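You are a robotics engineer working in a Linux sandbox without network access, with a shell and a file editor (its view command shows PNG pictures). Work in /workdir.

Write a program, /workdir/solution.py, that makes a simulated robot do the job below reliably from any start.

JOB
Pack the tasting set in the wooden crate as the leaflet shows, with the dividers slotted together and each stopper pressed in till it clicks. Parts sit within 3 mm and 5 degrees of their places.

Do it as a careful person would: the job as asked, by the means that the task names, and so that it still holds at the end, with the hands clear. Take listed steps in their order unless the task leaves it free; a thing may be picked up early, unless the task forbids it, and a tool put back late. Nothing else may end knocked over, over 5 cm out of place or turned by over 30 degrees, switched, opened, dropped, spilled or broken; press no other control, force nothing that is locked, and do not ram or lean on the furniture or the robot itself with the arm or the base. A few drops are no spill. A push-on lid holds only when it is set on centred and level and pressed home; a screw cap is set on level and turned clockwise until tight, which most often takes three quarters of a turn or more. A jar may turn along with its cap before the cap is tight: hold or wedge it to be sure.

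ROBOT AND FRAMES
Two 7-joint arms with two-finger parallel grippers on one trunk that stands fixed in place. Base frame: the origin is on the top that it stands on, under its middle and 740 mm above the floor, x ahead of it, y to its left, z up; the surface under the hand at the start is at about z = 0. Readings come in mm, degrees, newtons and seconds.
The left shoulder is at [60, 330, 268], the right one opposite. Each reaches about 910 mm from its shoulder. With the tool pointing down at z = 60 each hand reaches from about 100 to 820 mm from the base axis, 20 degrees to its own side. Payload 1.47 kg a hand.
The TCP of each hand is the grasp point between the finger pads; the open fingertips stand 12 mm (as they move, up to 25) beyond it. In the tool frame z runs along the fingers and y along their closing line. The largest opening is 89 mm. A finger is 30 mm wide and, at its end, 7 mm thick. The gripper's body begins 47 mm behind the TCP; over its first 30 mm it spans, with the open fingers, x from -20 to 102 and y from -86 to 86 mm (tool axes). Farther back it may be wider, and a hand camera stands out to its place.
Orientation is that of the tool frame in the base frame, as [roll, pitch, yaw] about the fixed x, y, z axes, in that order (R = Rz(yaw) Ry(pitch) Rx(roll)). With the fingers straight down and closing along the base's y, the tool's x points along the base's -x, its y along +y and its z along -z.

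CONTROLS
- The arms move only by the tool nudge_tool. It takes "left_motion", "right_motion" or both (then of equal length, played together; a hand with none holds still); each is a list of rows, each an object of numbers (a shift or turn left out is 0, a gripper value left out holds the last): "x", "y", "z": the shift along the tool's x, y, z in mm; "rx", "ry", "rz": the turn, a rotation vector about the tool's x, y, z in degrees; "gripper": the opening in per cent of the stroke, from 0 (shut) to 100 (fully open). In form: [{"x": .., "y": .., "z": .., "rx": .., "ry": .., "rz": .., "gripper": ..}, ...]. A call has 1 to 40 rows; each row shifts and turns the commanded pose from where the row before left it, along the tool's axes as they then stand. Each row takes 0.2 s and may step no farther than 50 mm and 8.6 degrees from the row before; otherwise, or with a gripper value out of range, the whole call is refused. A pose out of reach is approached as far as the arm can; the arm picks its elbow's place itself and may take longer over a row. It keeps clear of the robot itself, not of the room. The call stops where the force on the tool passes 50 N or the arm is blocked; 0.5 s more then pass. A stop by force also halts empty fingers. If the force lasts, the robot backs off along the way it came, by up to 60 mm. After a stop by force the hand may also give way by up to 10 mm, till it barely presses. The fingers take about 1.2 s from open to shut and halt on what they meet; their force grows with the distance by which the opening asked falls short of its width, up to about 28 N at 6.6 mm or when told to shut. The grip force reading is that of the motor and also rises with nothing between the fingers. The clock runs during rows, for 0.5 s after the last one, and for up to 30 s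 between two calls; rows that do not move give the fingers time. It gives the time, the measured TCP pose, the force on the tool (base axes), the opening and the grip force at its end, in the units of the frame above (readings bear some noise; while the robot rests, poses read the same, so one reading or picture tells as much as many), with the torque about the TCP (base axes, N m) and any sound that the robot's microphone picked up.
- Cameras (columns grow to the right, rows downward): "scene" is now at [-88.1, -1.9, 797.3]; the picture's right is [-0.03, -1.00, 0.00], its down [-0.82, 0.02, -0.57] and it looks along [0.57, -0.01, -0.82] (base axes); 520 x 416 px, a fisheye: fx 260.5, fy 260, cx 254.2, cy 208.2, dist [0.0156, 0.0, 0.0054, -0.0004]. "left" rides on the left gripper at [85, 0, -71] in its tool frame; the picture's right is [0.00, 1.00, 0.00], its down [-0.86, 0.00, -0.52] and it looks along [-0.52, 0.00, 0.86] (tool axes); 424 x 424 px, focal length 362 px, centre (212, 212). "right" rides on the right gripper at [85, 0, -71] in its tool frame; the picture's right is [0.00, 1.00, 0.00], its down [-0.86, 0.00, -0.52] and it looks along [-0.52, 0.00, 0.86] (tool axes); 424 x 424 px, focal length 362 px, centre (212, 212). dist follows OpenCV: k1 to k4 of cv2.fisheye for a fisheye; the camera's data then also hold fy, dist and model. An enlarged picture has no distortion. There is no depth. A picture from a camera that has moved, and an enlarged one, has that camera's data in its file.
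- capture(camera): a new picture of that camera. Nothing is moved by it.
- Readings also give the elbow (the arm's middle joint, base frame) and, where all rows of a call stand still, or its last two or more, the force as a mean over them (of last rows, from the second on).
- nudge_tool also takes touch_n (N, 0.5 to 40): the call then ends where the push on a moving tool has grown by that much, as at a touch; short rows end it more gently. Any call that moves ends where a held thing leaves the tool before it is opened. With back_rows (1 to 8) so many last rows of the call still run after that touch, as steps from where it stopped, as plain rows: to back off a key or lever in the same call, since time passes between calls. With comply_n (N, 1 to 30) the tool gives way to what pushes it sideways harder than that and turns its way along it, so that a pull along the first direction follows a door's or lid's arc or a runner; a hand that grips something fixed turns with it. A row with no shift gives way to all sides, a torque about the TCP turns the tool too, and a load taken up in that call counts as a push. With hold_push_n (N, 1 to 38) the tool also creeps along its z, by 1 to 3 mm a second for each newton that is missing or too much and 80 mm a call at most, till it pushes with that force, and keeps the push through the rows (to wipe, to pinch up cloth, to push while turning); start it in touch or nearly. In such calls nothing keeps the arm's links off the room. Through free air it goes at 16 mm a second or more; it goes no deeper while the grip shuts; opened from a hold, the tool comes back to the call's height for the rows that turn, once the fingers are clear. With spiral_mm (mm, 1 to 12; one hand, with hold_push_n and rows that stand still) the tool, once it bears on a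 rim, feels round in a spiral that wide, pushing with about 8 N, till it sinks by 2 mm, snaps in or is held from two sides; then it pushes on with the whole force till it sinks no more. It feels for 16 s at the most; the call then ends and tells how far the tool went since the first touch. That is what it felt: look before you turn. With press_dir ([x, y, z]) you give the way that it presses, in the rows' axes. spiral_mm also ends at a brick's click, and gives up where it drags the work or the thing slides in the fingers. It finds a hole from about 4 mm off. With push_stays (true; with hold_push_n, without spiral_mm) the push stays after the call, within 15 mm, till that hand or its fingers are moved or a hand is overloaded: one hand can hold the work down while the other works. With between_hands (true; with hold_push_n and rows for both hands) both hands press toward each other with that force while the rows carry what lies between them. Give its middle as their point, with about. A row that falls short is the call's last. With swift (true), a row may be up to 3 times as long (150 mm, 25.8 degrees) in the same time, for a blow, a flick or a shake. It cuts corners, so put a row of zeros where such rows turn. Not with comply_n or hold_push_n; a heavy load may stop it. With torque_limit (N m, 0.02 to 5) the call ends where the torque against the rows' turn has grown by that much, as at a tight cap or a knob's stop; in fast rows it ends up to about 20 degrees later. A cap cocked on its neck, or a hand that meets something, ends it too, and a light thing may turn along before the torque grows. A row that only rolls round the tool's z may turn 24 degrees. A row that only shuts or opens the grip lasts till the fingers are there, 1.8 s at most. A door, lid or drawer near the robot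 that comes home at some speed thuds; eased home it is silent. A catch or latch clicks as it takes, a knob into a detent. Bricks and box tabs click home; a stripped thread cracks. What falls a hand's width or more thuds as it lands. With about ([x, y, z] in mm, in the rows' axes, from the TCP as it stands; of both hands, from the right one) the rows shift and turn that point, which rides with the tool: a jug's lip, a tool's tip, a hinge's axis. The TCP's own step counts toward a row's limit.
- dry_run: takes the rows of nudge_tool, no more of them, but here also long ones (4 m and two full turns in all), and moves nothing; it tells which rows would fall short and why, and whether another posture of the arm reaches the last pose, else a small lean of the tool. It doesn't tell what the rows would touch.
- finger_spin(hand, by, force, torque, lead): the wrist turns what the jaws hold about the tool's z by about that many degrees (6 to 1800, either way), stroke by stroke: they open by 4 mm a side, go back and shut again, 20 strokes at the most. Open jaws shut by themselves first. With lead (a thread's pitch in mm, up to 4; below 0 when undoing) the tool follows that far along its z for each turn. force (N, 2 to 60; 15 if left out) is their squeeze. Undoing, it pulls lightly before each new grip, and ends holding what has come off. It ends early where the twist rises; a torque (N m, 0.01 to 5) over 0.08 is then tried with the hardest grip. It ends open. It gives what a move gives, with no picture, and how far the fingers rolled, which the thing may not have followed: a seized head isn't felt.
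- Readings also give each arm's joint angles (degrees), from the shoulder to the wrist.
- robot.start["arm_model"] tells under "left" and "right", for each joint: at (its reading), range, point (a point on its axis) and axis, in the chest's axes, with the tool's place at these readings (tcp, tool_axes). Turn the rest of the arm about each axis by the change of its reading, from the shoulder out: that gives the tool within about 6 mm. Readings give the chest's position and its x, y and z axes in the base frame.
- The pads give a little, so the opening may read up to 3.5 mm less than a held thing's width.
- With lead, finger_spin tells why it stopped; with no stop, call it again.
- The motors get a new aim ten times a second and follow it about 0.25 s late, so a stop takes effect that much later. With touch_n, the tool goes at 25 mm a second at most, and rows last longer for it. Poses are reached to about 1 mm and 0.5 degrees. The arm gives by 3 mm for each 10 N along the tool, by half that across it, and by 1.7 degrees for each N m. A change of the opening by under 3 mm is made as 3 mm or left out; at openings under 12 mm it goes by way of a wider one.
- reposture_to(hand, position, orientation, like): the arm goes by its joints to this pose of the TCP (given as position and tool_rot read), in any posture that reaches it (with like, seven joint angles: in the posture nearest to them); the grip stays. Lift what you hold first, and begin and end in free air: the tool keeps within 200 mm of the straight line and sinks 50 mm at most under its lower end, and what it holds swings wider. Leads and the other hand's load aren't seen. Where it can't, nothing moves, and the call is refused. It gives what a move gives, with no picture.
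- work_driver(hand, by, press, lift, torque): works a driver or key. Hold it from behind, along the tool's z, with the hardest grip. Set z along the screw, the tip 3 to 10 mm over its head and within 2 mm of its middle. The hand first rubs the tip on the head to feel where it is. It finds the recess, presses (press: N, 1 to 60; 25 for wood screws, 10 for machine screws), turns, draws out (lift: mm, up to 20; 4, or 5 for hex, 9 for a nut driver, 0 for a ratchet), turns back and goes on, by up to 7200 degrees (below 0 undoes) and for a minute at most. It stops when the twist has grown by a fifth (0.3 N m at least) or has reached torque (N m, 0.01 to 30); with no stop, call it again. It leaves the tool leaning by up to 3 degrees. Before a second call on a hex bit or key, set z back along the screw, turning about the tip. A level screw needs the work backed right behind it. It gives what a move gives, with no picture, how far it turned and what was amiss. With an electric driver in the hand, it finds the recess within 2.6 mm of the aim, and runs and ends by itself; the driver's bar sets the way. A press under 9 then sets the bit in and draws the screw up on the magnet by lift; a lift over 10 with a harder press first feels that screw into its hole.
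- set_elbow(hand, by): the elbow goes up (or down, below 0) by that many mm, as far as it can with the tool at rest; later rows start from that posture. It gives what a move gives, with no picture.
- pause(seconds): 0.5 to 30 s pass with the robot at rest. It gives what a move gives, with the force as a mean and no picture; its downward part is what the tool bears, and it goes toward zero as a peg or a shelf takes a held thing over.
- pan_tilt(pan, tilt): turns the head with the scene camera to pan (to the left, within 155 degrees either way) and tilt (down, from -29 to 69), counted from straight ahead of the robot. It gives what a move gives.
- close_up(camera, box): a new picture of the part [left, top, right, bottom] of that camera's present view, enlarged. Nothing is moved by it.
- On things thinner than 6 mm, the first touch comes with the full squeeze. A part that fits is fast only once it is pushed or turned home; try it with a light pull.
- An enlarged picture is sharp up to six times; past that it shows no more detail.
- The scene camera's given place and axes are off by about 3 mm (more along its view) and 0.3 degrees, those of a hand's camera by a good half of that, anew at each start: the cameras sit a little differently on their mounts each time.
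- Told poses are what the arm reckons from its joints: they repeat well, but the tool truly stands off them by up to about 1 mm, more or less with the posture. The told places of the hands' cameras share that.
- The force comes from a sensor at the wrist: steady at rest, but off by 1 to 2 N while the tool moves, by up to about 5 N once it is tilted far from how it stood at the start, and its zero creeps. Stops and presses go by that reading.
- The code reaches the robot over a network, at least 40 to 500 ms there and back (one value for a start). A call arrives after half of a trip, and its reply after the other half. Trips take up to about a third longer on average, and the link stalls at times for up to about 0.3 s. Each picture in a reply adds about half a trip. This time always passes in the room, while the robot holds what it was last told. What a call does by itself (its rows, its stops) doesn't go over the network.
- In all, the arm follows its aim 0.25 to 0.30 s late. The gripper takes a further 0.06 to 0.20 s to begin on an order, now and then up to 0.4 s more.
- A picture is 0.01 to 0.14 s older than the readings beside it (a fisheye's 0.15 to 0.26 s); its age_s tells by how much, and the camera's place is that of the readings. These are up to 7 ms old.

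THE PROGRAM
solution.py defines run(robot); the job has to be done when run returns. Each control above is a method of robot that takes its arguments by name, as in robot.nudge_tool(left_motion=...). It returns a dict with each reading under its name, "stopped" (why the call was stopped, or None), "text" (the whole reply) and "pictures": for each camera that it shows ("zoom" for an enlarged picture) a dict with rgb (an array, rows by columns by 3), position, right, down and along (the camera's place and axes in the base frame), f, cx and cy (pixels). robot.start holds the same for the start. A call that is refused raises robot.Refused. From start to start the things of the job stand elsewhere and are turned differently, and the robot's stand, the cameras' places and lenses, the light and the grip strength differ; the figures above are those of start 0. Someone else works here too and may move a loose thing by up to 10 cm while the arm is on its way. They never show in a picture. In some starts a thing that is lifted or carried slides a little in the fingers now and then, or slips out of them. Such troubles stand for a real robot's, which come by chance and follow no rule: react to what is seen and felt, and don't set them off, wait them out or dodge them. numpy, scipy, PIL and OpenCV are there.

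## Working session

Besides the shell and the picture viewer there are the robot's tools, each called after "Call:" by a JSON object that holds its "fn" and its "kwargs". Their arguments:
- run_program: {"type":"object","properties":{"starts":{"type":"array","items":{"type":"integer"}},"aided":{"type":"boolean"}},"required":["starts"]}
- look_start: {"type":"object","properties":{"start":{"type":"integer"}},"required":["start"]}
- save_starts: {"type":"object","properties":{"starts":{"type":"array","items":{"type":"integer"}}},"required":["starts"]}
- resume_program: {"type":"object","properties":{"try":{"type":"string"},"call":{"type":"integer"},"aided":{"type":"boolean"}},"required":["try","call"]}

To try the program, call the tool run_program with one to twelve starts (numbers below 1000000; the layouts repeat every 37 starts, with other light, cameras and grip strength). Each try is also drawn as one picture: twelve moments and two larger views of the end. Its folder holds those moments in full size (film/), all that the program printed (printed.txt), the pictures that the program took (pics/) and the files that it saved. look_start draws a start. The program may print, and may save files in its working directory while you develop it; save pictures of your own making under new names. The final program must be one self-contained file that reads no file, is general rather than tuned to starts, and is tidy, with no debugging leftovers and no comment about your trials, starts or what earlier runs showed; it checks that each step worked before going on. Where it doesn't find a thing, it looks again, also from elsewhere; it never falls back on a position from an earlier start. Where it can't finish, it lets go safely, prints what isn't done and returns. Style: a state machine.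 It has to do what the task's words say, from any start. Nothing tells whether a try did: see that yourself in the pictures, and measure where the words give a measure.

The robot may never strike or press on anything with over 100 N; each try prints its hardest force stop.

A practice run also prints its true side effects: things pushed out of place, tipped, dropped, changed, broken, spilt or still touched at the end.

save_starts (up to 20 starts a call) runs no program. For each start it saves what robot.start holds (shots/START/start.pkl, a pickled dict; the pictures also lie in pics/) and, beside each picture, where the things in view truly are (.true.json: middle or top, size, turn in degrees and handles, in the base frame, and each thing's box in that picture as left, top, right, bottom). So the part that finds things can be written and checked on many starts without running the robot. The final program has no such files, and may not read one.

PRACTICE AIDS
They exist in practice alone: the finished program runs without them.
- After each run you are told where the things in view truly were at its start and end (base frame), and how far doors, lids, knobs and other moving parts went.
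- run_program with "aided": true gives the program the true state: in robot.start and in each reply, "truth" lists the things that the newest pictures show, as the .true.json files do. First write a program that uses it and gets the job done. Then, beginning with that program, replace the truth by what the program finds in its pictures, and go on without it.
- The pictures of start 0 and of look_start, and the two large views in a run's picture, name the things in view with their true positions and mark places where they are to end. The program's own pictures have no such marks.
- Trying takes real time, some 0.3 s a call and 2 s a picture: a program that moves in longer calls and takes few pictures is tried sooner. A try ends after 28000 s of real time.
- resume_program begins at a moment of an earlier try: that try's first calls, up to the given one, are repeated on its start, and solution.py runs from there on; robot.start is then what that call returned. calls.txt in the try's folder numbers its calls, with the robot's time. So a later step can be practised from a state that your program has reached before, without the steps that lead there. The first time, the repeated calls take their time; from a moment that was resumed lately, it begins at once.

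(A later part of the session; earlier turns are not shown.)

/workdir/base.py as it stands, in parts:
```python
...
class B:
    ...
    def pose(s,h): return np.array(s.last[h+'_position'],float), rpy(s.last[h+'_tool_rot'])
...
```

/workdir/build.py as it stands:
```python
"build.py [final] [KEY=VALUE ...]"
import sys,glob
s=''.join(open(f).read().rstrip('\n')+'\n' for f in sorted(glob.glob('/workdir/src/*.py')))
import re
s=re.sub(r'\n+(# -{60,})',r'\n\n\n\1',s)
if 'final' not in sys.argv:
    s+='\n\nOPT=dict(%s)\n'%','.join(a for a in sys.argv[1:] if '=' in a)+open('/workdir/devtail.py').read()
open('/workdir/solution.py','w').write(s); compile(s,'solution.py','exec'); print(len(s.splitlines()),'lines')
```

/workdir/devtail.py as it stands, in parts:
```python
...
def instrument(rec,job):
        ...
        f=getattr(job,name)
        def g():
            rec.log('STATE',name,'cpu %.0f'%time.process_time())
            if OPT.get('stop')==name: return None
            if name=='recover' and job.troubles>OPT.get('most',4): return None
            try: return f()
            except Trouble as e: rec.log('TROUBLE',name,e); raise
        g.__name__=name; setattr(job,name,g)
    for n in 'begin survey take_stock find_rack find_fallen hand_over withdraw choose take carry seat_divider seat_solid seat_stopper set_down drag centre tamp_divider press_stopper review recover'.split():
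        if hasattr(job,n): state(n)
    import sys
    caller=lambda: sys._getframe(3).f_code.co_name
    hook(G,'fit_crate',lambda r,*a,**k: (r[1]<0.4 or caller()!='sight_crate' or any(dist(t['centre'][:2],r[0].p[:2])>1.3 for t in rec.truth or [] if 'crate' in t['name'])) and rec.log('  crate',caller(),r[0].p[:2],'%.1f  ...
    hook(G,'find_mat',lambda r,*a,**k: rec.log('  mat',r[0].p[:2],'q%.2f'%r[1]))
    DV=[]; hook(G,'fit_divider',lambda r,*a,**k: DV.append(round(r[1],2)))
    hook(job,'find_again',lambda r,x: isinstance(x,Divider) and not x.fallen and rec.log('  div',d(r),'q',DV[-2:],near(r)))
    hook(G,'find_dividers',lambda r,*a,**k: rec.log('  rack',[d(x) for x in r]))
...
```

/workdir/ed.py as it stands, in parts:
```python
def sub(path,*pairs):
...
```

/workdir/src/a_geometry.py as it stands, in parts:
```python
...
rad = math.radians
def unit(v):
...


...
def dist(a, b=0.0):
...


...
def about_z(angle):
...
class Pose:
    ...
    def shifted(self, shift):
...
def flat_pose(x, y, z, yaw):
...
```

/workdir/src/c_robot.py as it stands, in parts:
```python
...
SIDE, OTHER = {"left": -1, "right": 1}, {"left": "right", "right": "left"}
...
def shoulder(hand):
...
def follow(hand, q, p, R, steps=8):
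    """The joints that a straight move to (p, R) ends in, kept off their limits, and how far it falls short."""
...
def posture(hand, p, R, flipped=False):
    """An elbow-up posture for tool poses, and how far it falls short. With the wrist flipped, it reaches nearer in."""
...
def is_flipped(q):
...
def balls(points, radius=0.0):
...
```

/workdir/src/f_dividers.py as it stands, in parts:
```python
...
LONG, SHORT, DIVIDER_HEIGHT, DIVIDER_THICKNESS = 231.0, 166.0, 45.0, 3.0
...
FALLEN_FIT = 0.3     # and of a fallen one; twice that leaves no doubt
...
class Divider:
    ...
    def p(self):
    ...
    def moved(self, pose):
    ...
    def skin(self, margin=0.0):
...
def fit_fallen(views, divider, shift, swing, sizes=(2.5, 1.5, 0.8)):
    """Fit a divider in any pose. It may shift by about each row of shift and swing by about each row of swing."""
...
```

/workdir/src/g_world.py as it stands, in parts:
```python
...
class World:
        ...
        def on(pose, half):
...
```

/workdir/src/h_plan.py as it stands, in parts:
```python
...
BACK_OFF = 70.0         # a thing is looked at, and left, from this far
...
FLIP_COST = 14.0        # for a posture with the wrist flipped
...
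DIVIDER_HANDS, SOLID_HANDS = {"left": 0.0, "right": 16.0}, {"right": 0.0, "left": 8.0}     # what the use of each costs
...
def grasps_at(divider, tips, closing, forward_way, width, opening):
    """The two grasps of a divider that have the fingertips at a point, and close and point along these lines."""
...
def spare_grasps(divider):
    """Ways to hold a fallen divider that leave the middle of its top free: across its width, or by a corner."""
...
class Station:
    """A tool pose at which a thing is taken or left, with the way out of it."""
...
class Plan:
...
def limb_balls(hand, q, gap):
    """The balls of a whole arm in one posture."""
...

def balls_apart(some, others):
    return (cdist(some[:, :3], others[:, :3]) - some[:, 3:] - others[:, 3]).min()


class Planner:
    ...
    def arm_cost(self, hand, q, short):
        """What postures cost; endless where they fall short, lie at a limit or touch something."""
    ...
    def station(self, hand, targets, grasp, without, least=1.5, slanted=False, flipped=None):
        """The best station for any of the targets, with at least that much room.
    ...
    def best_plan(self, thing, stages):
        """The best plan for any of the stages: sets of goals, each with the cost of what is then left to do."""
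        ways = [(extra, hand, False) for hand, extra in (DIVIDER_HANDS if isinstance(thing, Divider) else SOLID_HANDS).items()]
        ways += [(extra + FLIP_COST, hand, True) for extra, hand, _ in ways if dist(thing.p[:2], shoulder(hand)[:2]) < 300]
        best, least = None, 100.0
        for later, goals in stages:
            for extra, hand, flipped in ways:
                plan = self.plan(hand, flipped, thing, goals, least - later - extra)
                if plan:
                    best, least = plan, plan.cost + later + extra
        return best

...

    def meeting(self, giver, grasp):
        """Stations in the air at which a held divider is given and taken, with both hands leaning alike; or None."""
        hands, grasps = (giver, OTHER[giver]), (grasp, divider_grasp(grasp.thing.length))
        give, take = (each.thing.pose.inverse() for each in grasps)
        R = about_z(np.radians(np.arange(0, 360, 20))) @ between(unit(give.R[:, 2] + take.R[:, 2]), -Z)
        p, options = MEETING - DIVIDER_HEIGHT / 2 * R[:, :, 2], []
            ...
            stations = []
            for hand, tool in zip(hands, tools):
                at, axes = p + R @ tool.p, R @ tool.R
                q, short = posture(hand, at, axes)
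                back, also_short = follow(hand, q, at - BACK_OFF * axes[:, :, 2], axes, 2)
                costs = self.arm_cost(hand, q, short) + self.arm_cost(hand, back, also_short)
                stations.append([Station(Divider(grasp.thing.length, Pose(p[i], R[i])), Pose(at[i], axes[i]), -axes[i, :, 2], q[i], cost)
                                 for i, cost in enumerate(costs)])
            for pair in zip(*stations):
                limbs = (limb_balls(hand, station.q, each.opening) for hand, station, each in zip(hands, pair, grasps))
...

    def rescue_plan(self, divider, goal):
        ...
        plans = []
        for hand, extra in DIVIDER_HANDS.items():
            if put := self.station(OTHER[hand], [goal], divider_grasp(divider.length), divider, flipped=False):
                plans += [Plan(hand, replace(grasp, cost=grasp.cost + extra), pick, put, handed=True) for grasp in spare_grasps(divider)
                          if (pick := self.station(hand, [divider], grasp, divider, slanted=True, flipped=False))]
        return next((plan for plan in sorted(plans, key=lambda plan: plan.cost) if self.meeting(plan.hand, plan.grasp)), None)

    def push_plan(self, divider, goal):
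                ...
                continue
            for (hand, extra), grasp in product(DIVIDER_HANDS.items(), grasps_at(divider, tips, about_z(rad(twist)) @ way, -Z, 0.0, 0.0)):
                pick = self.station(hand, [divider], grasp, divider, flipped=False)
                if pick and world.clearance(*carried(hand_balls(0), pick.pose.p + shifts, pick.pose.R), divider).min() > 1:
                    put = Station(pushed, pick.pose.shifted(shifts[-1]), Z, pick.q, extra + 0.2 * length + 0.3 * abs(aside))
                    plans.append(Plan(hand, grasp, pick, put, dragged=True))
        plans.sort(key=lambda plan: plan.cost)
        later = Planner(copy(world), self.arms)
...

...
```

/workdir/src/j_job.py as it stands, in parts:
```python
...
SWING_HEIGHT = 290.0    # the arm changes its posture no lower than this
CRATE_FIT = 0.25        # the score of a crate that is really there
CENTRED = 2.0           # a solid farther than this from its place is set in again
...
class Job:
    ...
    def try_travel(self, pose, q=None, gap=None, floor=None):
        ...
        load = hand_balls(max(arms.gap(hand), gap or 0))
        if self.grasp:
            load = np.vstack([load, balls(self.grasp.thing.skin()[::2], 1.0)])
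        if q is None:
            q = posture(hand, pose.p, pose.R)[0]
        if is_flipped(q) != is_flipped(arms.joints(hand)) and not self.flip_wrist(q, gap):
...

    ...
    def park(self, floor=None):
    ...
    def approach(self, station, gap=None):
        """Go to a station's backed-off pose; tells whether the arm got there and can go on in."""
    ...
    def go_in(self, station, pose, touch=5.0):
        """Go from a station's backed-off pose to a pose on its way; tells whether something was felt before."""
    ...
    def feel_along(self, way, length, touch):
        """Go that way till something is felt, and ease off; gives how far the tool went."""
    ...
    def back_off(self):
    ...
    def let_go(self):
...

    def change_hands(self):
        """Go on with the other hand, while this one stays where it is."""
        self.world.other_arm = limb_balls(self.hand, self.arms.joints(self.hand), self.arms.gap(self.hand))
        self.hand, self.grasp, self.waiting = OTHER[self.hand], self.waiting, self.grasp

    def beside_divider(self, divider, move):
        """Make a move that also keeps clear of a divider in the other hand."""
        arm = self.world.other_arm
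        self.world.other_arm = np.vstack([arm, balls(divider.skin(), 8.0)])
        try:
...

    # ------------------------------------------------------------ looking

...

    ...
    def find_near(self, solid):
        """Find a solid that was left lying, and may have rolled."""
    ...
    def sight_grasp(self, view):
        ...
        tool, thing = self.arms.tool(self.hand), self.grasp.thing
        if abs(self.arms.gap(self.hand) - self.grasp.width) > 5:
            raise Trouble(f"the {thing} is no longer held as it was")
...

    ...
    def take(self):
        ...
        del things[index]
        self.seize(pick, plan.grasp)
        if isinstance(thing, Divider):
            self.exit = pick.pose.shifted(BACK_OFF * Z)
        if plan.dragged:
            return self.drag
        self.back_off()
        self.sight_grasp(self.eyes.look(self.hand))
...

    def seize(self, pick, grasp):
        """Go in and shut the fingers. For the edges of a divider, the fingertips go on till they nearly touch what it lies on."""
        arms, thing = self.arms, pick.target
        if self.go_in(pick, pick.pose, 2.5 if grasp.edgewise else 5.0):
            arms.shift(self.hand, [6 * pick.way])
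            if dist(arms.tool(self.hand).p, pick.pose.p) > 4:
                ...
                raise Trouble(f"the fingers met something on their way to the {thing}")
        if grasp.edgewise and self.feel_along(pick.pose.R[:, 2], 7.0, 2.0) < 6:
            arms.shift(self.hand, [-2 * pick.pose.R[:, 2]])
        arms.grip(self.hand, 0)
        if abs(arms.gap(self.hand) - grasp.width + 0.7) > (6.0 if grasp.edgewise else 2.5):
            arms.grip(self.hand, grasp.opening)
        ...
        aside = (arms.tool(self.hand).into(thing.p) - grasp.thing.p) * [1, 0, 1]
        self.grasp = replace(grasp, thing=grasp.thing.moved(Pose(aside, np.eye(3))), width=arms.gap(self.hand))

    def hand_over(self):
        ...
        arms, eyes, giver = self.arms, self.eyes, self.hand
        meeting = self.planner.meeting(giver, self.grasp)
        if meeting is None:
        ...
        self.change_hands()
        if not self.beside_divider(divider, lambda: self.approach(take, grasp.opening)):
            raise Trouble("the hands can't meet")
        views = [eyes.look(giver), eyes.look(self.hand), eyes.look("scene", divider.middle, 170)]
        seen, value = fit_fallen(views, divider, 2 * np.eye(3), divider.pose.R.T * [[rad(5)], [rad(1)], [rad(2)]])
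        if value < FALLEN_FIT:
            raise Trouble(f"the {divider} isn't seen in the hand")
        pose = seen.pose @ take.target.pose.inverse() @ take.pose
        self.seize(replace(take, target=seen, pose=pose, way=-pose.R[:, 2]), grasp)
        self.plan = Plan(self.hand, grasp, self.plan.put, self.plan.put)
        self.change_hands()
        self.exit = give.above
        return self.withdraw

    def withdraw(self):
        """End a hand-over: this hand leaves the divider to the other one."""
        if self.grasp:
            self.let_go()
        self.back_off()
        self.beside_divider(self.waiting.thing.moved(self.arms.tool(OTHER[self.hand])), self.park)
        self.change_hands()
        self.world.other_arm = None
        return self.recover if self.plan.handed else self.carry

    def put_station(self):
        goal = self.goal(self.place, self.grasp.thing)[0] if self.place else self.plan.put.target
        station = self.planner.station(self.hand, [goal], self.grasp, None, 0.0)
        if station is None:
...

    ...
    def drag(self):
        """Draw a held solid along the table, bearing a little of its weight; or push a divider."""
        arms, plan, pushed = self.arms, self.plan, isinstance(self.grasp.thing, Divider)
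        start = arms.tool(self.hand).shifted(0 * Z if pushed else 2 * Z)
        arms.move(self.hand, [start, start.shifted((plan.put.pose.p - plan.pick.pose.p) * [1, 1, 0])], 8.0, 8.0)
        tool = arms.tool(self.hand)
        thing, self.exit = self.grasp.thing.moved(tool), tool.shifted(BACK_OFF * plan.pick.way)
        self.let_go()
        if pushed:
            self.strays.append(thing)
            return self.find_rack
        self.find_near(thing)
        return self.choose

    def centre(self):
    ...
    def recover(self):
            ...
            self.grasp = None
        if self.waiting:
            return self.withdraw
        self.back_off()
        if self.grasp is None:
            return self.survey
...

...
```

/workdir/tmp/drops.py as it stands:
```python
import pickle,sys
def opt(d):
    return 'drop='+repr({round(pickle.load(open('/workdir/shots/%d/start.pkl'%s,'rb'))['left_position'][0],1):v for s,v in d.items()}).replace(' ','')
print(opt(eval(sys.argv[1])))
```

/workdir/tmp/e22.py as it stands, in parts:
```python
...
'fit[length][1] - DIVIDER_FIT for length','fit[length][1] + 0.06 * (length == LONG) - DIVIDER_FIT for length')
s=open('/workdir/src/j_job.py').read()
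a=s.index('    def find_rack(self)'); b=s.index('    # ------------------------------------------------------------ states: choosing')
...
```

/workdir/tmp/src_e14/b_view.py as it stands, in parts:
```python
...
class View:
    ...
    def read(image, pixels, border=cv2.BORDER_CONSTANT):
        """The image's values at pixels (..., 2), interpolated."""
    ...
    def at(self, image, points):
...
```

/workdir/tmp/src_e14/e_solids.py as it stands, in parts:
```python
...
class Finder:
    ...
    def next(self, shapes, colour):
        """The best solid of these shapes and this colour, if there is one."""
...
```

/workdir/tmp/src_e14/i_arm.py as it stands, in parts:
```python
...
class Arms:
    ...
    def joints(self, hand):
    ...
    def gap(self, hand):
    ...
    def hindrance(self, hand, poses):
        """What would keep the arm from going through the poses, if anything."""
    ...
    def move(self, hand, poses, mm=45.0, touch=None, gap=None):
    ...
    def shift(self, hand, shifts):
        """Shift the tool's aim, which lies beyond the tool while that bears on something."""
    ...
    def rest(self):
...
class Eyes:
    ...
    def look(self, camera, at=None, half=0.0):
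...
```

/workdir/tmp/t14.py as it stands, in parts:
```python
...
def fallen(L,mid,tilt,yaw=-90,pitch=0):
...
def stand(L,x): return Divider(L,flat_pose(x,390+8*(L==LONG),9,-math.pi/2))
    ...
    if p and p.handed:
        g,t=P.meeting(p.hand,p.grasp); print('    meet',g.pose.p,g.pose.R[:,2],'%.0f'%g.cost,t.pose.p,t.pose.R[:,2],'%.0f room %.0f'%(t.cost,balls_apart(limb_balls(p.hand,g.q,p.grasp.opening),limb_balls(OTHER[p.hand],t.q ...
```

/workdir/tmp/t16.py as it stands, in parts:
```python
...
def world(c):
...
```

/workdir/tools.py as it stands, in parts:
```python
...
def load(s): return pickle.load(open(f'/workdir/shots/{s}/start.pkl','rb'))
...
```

```bash
cd /workdir && cat > tmp/e23.py <<'E'
from ed import sub
sub('j',
'''        self.world.other_arm = limb_balls(self.hand, self.arms.joints(self.hand), self.arms.gap(self.hand))
''','''        self.world.other_arm = limb_balls(self.hand, self.arms.joints(self.hand), self.arms.gap(self.hand)) + [0, 0, 0, BERTH]
''',
'balls(divider.skin(), 8.0)','balls(divider.skin(), BERTH)',
'''CRATE_FIT = 0.25 ''','''BERTH = 30.0            # is given to the other arm, as a moving hand cuts corners
CRATE_FIT = 0.25 ''',
'''For the edges of a divider, the fingertips go on till they nearly touch what it lies on."""''',
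'''For the edges of a divider, the fingertips go on down to what it lies on."""''',
'''        if grasp.edgewise and self.feel_along(pick.pose.R[:, 2], 7.0, 2.0) < 6:
            arms.shift(self.hand, [-2 * pick.pose.R[:, 2]])
''','''        if grasp.edgewise:
            self.feel_along(pick.pose.R[:, 2], 6.0, 2.5)
''',
'''        if abs(arms.gap(self.hand) - grasp.width + 0.7) > (6.0 if grasp.edgewise else 2.5):''',
'''        gap = arms.gap(self.hand)
        if gap < 1 or abs(gap - grasp.width + 0.7) > (6.0 if grasp.edgewise or self.waiting else 2.5):''',
'''        self.seize(pick, plan.grasp)
        if isinstance(thing, Divider):
            self.exit = pick.pose.shifted(BACK_OFF * Z)
        if plan.dragged:
            return self.drag
''','''        if plan.grasp.width == 0:
            return self.push
        self.seize(pick, plan.grasp)
        if isinstance(thing, Divider):
            self.exit = pick.pose.shifted(BACK_OFF * Z)
        if plan.dragged:
            return self.drag
''',
'''np.eye(3))), width=arms.gap(self.hand))''','''np.eye(3))), width=grasp.width if self.waiting else gap)''',
'''        seen, value = fit_fallen(views, divider, 2 * np.eye(3), divider.pose.R.T * [[rad(5)], [rad(1)], [rad(2)]])
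        if value < FALLEN_FIT:
''','''        seen, value = fit_fallen(views, divider, 2 * np.eye(3), arms.tool(giver).R.T * [[rad(2)], [rad(3)], [rad(1)]])
        if value < FALLEN_FIT / 3:
''',
'''        """Draw a held solid along the table, bearing a little of its weight; or push a divider."""
        arms, plan, pushed = self.arms, self.plan, isinstance(self.grasp.thing, Divider)
        start = arms.tool(self.hand).shifted(0 * Z if pushed else 2 * Z)
        arms.move(self.hand, [start, start.shifted((plan.put.pose.p - plan.pick.pose.p) * [1, 1, 0])], 8.0, 8.0)
        tool = arms.tool(self.hand)
        thing, self.exit = self.grasp.thing.moved(tool), tool.shifted(BACK_OFF * plan.pick.way)
        self.let_go()
        if pushed:
            self.strays.append(thing)
            return self.find_rack
        self.find_near(thing)
        return self.choose
''','''        """Draw a held solid along the table, bearing a little of its weight."""
        self.sweep(2.0)
        solid = self.grasp.thing.moved(self.arms.tool(self.hand))
        self.let_go()
        self.find_near(solid)
        return self.choose

    def push(self):
        """Push a fallen divider along with shut fingers."""
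        pick = self.plan.pick
        self.planner.failed[self.hand].append(pick.pose)
        if self.go_in(pick, pick.pose, 2.5):
            self.arms.shift(self.hand, [2 * Z])
        self.sweep(0.0)
        self.strays.append(self.plan.grasp.thing.moved(self.arms.tool(self.hand)))
        self.back_off()
        return self.find_rack

    def sweep(self, lift):
        """Move the tool along the table as far as the plan says, or till something is felt."""
        arms, plan = self.arms, self.plan
        start = arms.tool(self.hand).shifted(lift * Z)
        path = [start, start.shifted((plan.put.pose.p - plan.pick.pose.p) * [1, 1, 0])]
        if not arms.hindrance(self.hand, path):
            arms.move(self.hand, path, 8.0, 8.0)
        self.exit = arms.tool(self.hand).shifted(BACK_OFF * plan.pick.way)
''')
sub('h',
'''        ways = [(extra, hand, False) for hand, extra in (DIVIDER_HANDS if isinstance(thing, Divider) else SOLID_HANDS).items()]
        ways += [(extra + FLIP_COST, hand, True) for extra, hand, _ in ways if dist(thing.p[:2], shoulder(hand)[:2]) < 300]
        best, least = None, 100.0
        for later, goals in stages:
            for extra, hand, flipped in ways:
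''','''        best, least = None, 100.0
        for later, goals in stages:
            for extra, hand, flipped in hands_for(thing):
''',
'''def balls_apart(''','''def hands_for(thing):
    """The hands that may take a thing, also with a flipped wrist near their shoulders: a cost, the hand, and whether it is flipped."""
    plain = [(extra, hand, False) for hand, extra in (DIVIDER_HANDS if isinstance(thing, Divider) else SOLID_HANDS).items()]
    return plain + [(extra + FLIP_COST, hand, True) for extra, hand, _ in plain if dist(thing.p[:2], shoulder(hand)[:2]) < 300]


def balls_apart(''',
'''            for (hand, extra), grasp in product(DIVIDER_HANDS.items(), grasps_at(divider, tips, about_z(rad(twist)) @ way, -Z, 0.0, 0.0)):
                pick = self.station(hand, [divider], grasp, divider, flipped=False)
''','''            grasps = grasps_at(divider, tips, about_z(rad(twist)) @ way, -Z, 0.0, 0.0)
            for (extra, hand, flipped), grasp in product(hands_for(divider), grasps):
                pick = self.station(hand, [divider], grasp, divider, flipped=flipped)
''',
'''                    plans.append(Plan(hand, grasp, pick, put, dragged=True))
''','''                    plans.append(Plan(hand, grasp, pick, put))
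''',
'''                at, axes = p + R @ tool.p, R @ tool.R
                q, short = posture(hand, at, axes)
                back, also_short = follow(hand, q, at - BACK_OFF * axes[:, :, 2], axes, 2)
                costs = self.arm_cost(hand, q, short) + self.arm_cost(hand, back, also_short)
                stations.append([Station(Divider(grasp.thing.length, Pose(p[i], R[i])), Pose(at[i], axes[i]), -axes[i, :, 2], q[i], cost)
                                 for i, cost in enumerate(costs)])
''','''                at, axes = p + R @ tool.p, R @ tool.R
                ways, (q, short) = -2.2 * axes[:, :, 2], posture(hand, at, axes)
                back, also_short = follow(hand, q, at + BACK_OFF * ways, axes, 4)
                costs = self.arm_cost(hand, q, short) + self.arm_cost(hand, back, also_short)
                stations.append([Station(Divider(grasp.thing.length, Pose(p[i], R[i])), Pose(at[i], axes[i]), ways[i], q[i], cost)
                                 for i, cost in enumerate(costs)])
''',
'''with both hands leaning alike; or None."""''','''with both hands leaning alike and long ways out; or None."""''')
sub('j',
'''        views = [eyes.look(giver), eyes.look(self.hand), eyes.look("scene", divider.middle, 170)]
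''','''        arms.move(self.hand, [take.pose.shifted(BACK_OFF * unit(take.way))], 15.0, 5.0)
        self.exit = take.above
        arms.rest()
        views = [eyes.look(giver), eyes.look(self.hand), eyes.look("scene", divider.middle, 170)]
''',
'''        self.seize(replace(take, target=seen, pose=pose, way=-pose.R[:, 2]), grasp)
''','''        self.seize(replace(take, target=seen, pose=pose, way=unit(take.way)), grasp)
''',
'''        if self.grasp:
            self.let_go()
        self.back_off()
        self.beside_divider(''','''        if self.grasp:
            self.let_go()
        self.back_off()
        self.beside_divider(''')
E
python3 tmp/e23.py; cat ed.py; sed -i 's/ set_down drag centre/ set_down drag push centre/' devtail.py; sed -i 's/dragged\b/dragged/' tmp/t14.py; python3 build.py most=8 && python3 tmp/t14.py
```

```text
def sub(path,*pairs):
    path='/workdir/src/'+[f for f in __import__('os').listdir('/workdir/src') if f.startswith(path)][0] if '/' not in path and '.' not in path else path
    s=open(path).read()
    for a,b in zip(pairs[::2],pairs[1::2]):
        assert s.count(a)==1,(s.count(a),a)
        s=s.replace(a,b)
    open(path,'w').write(s)
2771 lines
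stopped: diverged at 54: nudge_tool was pause 54
[366.6 129.2   9. ] -1.5717245655792491
out -1.5 ('rescue', 'left', 42, 18, array([ 0. , 66. , 16.2]), [-0.0, -0.0, -1.0], array([0., 0., 1.])) 0.4s
    meet [406.   13.6 268.8] [-0.  -0.8 -0.5] 4 [340.  -21.6 274. ] [ 0.   0.8 -0.5] 2 room 35
LonL -1.5 ('push', 'left', 0, 14, array([   8. , -126.5,   18. ]), [-0.0, -0.0, -1.0], array([0., 0., 1.])) 1.0s
LonS -1.5 ('rescue', 'left', 45, 17, array([ 13.2, 109.5,  21.2]), [-0.53, -0.0, -0.85], array([0., 0., 1.])) 0.4s
    meet [338.4 110.9 277.7] [-0.7 -0.1 -0.7] 4 [322.1  -3.2 278.2] [ 0.7  0.1 -0.7] 1 room 50
SonS -1.5 ('push', 'left', 0, 12, array([  0., 103.,  18.]), [0.0, 0.0, -1.0], array([0., 0., 1.])) 2.1s
flat -1.5 ('rescue', 'left', 45, 12, array([-0., 52., 25.]), [-0.0, -0.0, -1.0], array([0., 0., 1.])) 0.5s
    meet [348.4  54.3 277.7] [-0.7 -0.1 -0.7] 4 [322.1  -3.2 278.2] [ 0.7  0.1 -0.7] 1 room 21
flatS -1.5 None 0.5s
rim -1.5 ('rescue', 'left', 45, 11, array([-9. , 51.2, 25. ]), [-0.0, -0.0, -1.0], array([0., 0., 1.])) 1.3s
    meet [348.4  54.3 277.7] [-0.7 -0.1 -0.7] 4 [322.1  -3.2 278.2] [ 0.7  0.1 -0.7] 1 room 21
in -1.5 ('rescue', 'left', 45, 11, array([-9. , 51.2, 25. ]), [-0.0, -0.0, -1.0], array([0., 0., 1.])) 1.3s
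    meet [348.4  54.3 277.7] [-0.7 -0.1 -0.7] 4 [322.1  -3.2 278.2] [ 0.7  0.1 -0.7] 1 room 21
inL -1.5 ('rescue', 'left', 45, 12, array([ 0. , 55.8, 14.6]), [-0.0, -0.19, -0.98], array([0., 0., 1.])) 1.0s
    meet [348.4  54.3 277.7] [-0.7 -0.1 -0.7] 4 [322.1  -3.2 278.2] [ 0.7  0.1 -0.7] 1 room 21
onrack -1.5 ('rescue', 'left', 45, 13, array([ 48.8, -84.4,  25. ]), [-0.0, -0.0, -1.0], array([0., 0., 1.])) 1.1s
    meet [373.4  93.3 277.7] [ 0.6 -0.4 -0.7] 6 [355.7  -9.1 278.2] [-0.6  0.4 -0.7] 2 room 50
```

```bash
cd /workdir && cat > tmp/t18.py <<'E'
import json,glob,numpy as np
rows=[]
for s in range(37):
    f=glob.glob('/workdir/shots/%d/pics/*scene.true.json'%s)
    if not f: continue
    t=json.load(open(f[0])); t=t if isinstance(t,list) else t.get('things',t)
    d=sorted([(x['centre'][0],x['centre'][1],x['name'][0]) for x in t if 'divider' in x['name']])
    print(s,d[:1],d[-1:],len(d),end=' | ')
E
python3 tmp/t18.py
cat > tmp/t19.py <<'E'
exec(open('/workdir/tmp/t14.py').read().split('cases=')[0])
for mid in [(235,300),(239,390),(215,340),(200,400),(250,350),(215,260)]:
  d=fallen(SHORT,(*mid,10.5),90,-90); w.dividers=[stand(SHORT,mid[0]+85),d]; w.rack=flat_pose(mid[0]+125,mid[1],9,-math.pi/2); w.dividers[0]=Divider(SHORT,flat_pose(mid[0]+85,mid[1],9,-math.pi/2))
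  for hand,fl in (('left',False),('left',True),('right',False)):
    r=[(round(p.cost),(p.pose.p-d.middle).round().tolist()) for g in spare_grasps(d) if (p:=P.station(hand,[d],g,d,slanted=True,flipped=fl))]
    print(mid,hand,fl,len(r),sorted(r)[:2])
E
python3 tmp/t19.py
```

```text
0 [(235.0, 390.0, 's')] [(395.0, 398.0, 'l')] 5 | 1 [(285.0, 290.0, 's')] [(445.0, 298.0, 'l')] 5 | 2 [(235.0, 290.0, 's')] [(395.0, 298.0, 'l')] 5 | 3 [(285.0, 290.0, 's')] [(445.0, 298.0, 'l')] 5 | 4 [(285.0, 240.0, 's')] [(445.0, 248.0, 'l')] 5 | 5 [(285.0, 390.0, 's')] [(445.0, 398.0, 'l')] 5 | 6 [(235.0, 390.0, 's')] [(395.0, 398.0, 'l')] 5 | 7 [(285.0, 390.0, 's')] [(445.0, 398.0, 'l')] 5 | 8 [(285.0, 340.0, 's')] [(445.0, 348.0, 'l')] 5 | 9 [(285.0, 340.0, 's')] [(445.0, 348.0, 'l')] 5 | 10 [(235.0, 340.0, 's')] [(395.0, 348.0, 'l')] 5 | 11 [(285.0, 290.0, 's')] [(445.0, 298.0, 'l')] 5 | 12 [(285.0, 390.0, 's')] [(445.0, 398.0, 'l')] 5 | 13 [(235.0, 340.0, 's')] [(395.0, 348.0, 'l')] 5 | 14 [(285.0, 390.0, 's')] [(445.0, 398.0, 'l')] 5 | 15 [(285.0, 290.0, 's')] [(445.0, 298.0, 'l')] 5 | 16 [(285.0, 340.0, 's')] [(445.0, 348.0, 'l')] 5 | 17 [(285.0, 290.0, 's')] [(445.0, 298.0, 'l')] 5 | 18 [(285.0, 290.0, 's')] [(445.0, 298.0, 'l')] 5 | 19 [(285.0, 290.0, 's')] [(445.0, 298.0, 'l')] 5 | 20 [(285.0, 390.0, 's')] [(445.0, 398.0, 'l')] 5 | 21 [(235.0, 240.0, 's')] [(395.0, 248.0, 'l')] 5 | 22 [(285.0, 190.0, 's')] [(445.0, 198.0, 'l')] 5 | 23 [(285.0, 340.0, 's')] [(445.0, 348.0, 'l')] 5 | 24 [(235.0, 340.0, 's')] [(395.0, 348.0, 'l')] 5 | 25 [(285.0, 340.0, 's')] [(445.0, 348.0, 'l')] 5 | 26 [(285.0, 290.0, 's')] [(445.0, 298.0, 'l')] 5 | 27 [(285.0, 290.0, 's')] [(445.0, 298.0, 'l')] 5 | 28 [(285.0, 390.0, 's')] [(445.0, 398.0, 'l')] 5 | 29 [(235.0, 390.0, 's')] [(395.0, 398.0, 'l')]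 5 | 30 [(285.0, 390.0, 's')] [(445.0, 398.0, 'l')] 5 | 31 [(235.0, 340.0, 's')] [(395.0, 348.0, 'l')] 5 | 32 [(285.0, 290.0, 's')] [(445.0, 298.0, 'l')] 5 | 33 [(285.0, 340.0, 's')] [(445.0, 348.0, 'l')] 5 | 34 [(285.0, 290.0, 's')] [(445.0, 298.0, 'l')] 5 | 35 [(285.0, 290.0, 's')] [(445.0, 298.0, 'l')] 5 | 36 [(285.0, 390.0, 's')] [(445.0, 398.0, 'l')] 5 | stopped: diverged at 54: nudge_tool was pause 54
[366.6 129.2   9. ] -1.5717245655792491
(235, 300) left False 0 []
(235, 300) left True 18 [(6, [0.0, 77.0, 25.0]), (6, [0.0, 77.0, 25.0])]
(235, 300) right False 0 []
(239, 390) left False 0 []
(239, 390) left True 30 [(5, [-0.0, 77.0, 25.0]), (5, [-0.0, 77.0, 25.0])]
(239, 390) right False 0 []
(215, 340) left False 0 []
(215, 340) left True 30 [(6, [0.0, -77.0, 25.0]), (6, [0.0, -77.0, 25.0])]
(215, 340) right False 0 []
(200, 400) left False 0 []
(200, 400) left True 18 [(5, [0.0, 77.0, 25.0]), (5, [0.0, 77.0, 25.0])]
(200, 400) right False 0 []
(250, 350) left False 0 []
(250, 350) left True 30 [(6, [0.0, -77.0, 25.0]), (6, [0.0, -77.0, 25.0])]
(250, 350) right False 3 [(10, [0.0, -77.0, 25.0]), (10, [0.0, -77.0, 25.0])]
(215, 260) left False 0 []
(215, 260) left True 18 [(9, [0.0, 77.0, 25.0]), (9, [0.0, 77.0, 25.0])]
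(215, 260) right False 0 []
```

```bash
cd /workdir && sed -n 1,77p src/c_robot.py
```

```text
# ---------------------------------------------------------------- the robot's own shape

SIDE, OTHER = {"left": -1, "right": 1}, {"left": "right", "right": "left"}
JOINT_LOW = np.radians([-175, -116, -175, -3, -175, -95, -175])
JOINT_HIGH = np.radians([175, 118, 175, 181, 175, 178, 175])
STROKE = 88.8
CAMERA_AT = np.array([85.3, 0.0, -70.6])     # in the tool frame
CAMERA_DIP = rad(58.84)                      # below level, with the tool pointing down
FINGERS_DOWN = np.diag([-1.0, 1.0, -1.0])


def tool_down(yaw, lean=0.0):
    return about_z(yaw) @ turn(lean * Y) @ FINGERS_DOWN


def shoulder(hand):
    return np.array([60.0, -330.0 * SIDE[hand], 268.0])


def forward(hand, q):
    """TCP, tool axes, joint places and joint axes for joint angles (..., 7)."""
    links = [shoulder(hand), (0, 0, 0), (0, 0, 293), (52.5, 0, 0), (-77.5, 0, 342.5), (0, 0, 0), (-76, 0, 97)]
    R = np.broadcast_to(np.eye(3), q.shape[:-1] + (3, 3))
    p, places, axes = 0.0, [], []
    for i, link in enumerate(links):
        axis = Y if i % 2 else SIDE[hand] * Z
        p = p + R @ np.array(link, float)
        places.append(p)
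        axes.append(R @ axis)
        R = R @ turn(q[..., i, None] * axis)
    return p + 149.8 * R[..., 2], R * [-1, -1, 1], np.stack(places, -2), np.stack(axes, -2)


def joint_margin(q):
    return np.minimum(q - JOINT_LOW, JOINT_HIGH - q).min(-1)


def follow(hand, q, p, R, steps=8):
    """The joints that a straight move to (p, R) ends in, kept off their limits, and how far it falls short."""
    p0, R0, _, _ = forward(hand, q)
    swing = rotvec(R @ R0.swapaxes(-1, -2))
    for part in [*np.linspace(0, 1, steps + 1)[1:], 1, 1, 1]:
        tcp, tool, places, axes = forward(hand, q)
        error = np.concatenate([p0 + part * (p - p0) - tcp,
                                300 * rotvec(turn(part * swing) @ R0 @ tool.swapaxes(-1, -2))], -1)
        J = np.concatenate([np.cross(axes, tcp[..., None, :] - places), 300 * axes], -1)
        solver = J @ np.linalg.inv(J.swapaxes(-1, -2) @ J + 60 * np.eye(6))
        relief = np.clip(q, JOINT_LOW + rad(18), JOINT_HIGH - rad(18)) - q
        step = relief + (solver @ (error - (relief[..., None, :] @ J)[..., 0, :])[..., None])[..., 0]
        step *= np.minimum(1, 0.5 / np.abs(step).max(-1, keepdims=True).clip(1e-9))
        q = np.clip(q + step, JOINT_LOW + rad(2), JOINT_HIGH - rad(2))
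    return q, np.linalg.norm(error, axis=-1)


def posture(hand, p, R, flipped=False):
    """An elbow-up posture for tool poses, and how far it falls short. With the wrist flipped, it reaches nearer in."""
    reach = p - 200 * R[..., 2] - shoulder(hand)
    azimuth = np.arctan2(reach[..., 1], reach[..., 0])
    yaw = np.arctan2(-R[..., 1, 0] - R[..., 0, 1], R[..., 1, 1] - R[..., 0, 0])
    seed = np.radians([80, -25, -80, 140, 150, -45, 15] if flipped else [0, -25, 0, 125, 0, 80, 180])
    q = np.broadcast_to(seed, azimuth.shape + (7,)).copy()
    q[..., 0] += SIDE[hand] * azimuth
    q[..., 6] = wrap(q[..., 6] + SIDE[hand] * (azimuth - yaw)).clip(-rad(165), rad(165))
    return follow(hand, q, p, R, 10)


def is_flipped(q):
    return abs(q[4]) > rad(125)


def written_like(q, other):
    """Of the two sets of shoulder angles that give a posture, the one nearer to another posture's."""
    twin = np.r_[wrap(q[0] + math.pi), -q[1], wrap(q[2] + math.pi), q[3:]]
    return min(q, twin, key=lambda angles: np.abs(angles - other).sum())
```

```bash
cd /workdir && cat > tmp/e24.py <<'E'
from ed import sub
s=open('/workdir/src/j_job.py').read()
a=s.index('    def change_hands(self):'); b=s.index('    # ------------------------------------------------------------ looking')
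s=s[:a]+'''    def change_hands(self):
        """Go on with the other hand, while this one stays where it is."""
        hand, arms = self.hand, self.arms
        load = [balls(self.grasp.thing.moved(arms.tool(hand)).skin())] if self.grasp else []
        self.world.other_arm = np.vstack([limb_balls(hand, arms.joints(hand), arms.gap(hand)), *load]) + [0, 0, 0, BERTH]
        self.hand, self.grasp, self.waiting = OTHER[hand], self.waiting, self.grasp

'''+s[b:]
a=s.index('        self.exit = give.above\n'); b=s.index('    def put_station(self):')
s=s[:a]+'''        self.exit = give.above
        self.let_go()
        self.change_hands()
        return self.withdraw

    def withdraw(self):
        """End a hand-over: one hand leaves after the other, till only the one that holds the divider is at work."""
        self.back_off()
        self.park()
        self.change_hands()
        if self.waiting:
            return self.withdraw
        self.world.other_arm = None
        return self.recover if self.plan.handed or not self.grasp else self.carry

'''+s[b:]
open('/workdir/src/j_job.py','w').write(s)
sub('j','''        if not self.beside_divider(divider, lambda: self.approach(take, grasp.opening)):''','''        if not self.approach(take, grasp.opening):''',
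'''        meeting = self.planner.meeting(giver, self.grasp)''','''        meeting = self.planner.meeting(giver, is_flipped(arms.joints(giver)), self.grasp)''',
'''self.grasp.width) > 5:''','''self.grasp.width) > min(5, 0.6 * self.grasp.width):''',
'''        if self.waiting:
            return self.withdraw
        self.back_off()
        if self.grasp is None:''','''        if self.world.other_arm is not None:
            return self.withdraw
        self.back_off()
        if self.grasp is None:''',
'''            if self.waiting:
                self.withdraw()
''','''            while world.other_arm is not None:
                self.withdraw()
''')
sub('h','def meeting(self, giver, grasp):','def meeting(self, giver, flipped, grasp):',
'posture(hand, at, axes)\n','posture(hand, at, axes, flipped and hand == giver)\n',
'''        for hand, extra in DIVIDER_HANDS.items():
            if put :=''','''        for extra, hand, flipped in hands_for(divider):
            if put :=''',
'''divider, slanted=True, flipped=False))]
        return next((plan for plan in sorted(plans, key=lambda plan: plan.cost) if self.meeting(plan.hand, plan.grasp)), None)''',
'''divider, slanted=True, flipped=flipped))]
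        plans.sort(key=lambda plan: plan.cost)
        return next((plan for plan in plans if self.meeting(plan.hand, is_flipped(plan.pick.q), plan.grasp)), None)''')
E
python3 tmp/e24.py; python3 build.py most=8; sed -i 's/P.meeting(p.hand,p.grasp)/P.meeting(p.hand,is_flipped(p.pick.q),p.grasp)/; s/^ .rim.:/ "flatS2":(fallen(SHORT,(190,390,10.5),90,-90),S[1:]),"flatS3":(fallen(SHORT,(195,290,10.5),90,-90),S[1:]),\n "rim":/' tmp/t14.py; python3 tmp/t14.py | grep -A1 flatS
```

```text
2767 lines
flatS -1.5 ('rescue', 'left', 45, 27, array([-6.7, 76.7, 25. ]), [-0.0, -0.0, -1.0], array([0., 0., 1.])) 0.9s
    meet [261.6  -9.7 277.7] [ 0.2 -0.7 -0.7] 5 [346.2 -17.1 278.2] [-0.2  0.7 -0.7] 1 room 46
flatS2 -1.5 ('rescue', 'left', 45, 26, array([ 0., 52., 25.]), [0.0, 0.0, -1.0], array([0., 0., 1.])) 0.8s
    meet [285.1  -1.2 277.7] [ 0.2 -0.7 -0.7] 6 [346.2 -17.1 278.2] [-0.2  0.7 -0.7] 1 room 21
flatS3 -1.5 ('rescue', 'left', 45, 26, array([  0., -52.,  25.]), [-0.0, -0.0, -1.0], array([0., 0., 1.])) 0.8s
    meet [368.5  47.  277.7] [ 0.5 -0.5 -0.7] 5 [351.7 -13.9 278.2] [-0.5  0.5 -0.7] 2 room 21
```

```bash
cd /workdir && cat > tmp/e25.py <<'E'
from ed import sub
sub('j','''        arms.move(self.hand, [take.pose.shifted(BACK_OFF * unit(take.way))], 15.0, 5.0)
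        self.exit = take.above
        arms.rest()
''','',
'pose=pose, way=unit(take.way)), grasp)','pose=pose), grasp)',
'[6 * pick.way]','[6 * unit(pick.way)]')
E
python3 tmp/e25.py; python3 tmp/drops.py "{0:(3,('rack',-14,25,-20)),2:(3,('rack',-25,10,-25)),13:(3,('rack',-20,20,-15)),4:(1,('rack',25,10,25)),19:(4,('mid',0.6,0,10,140)),18:(3,('mid',1.0,15,15,120)),20:(3,('rack',-38,6,-25)),22:(2,('rack',-10,25,-15))}" > tmp/opt.txt; cat tmp/opt.txt; python3 build.py most=4 "$(cat tmp/opt.txt)"
```

```text
drop={416.2:(3,('rack',-14,25,-20)),431.2:(3,('rack',-25,10,-25)),434.6:(3,('rack',-20,20,-15)),450.1:(1,('rack',25,10,25)),447.2:(4,('mid',0.6,0,10,140)),364.7:(3,('mid',1.0,15,15,120)),403.2:(3,('rack',-38,6,-25)),318.9:(2,('rack',-10,25,-15))}
2764 lines
```

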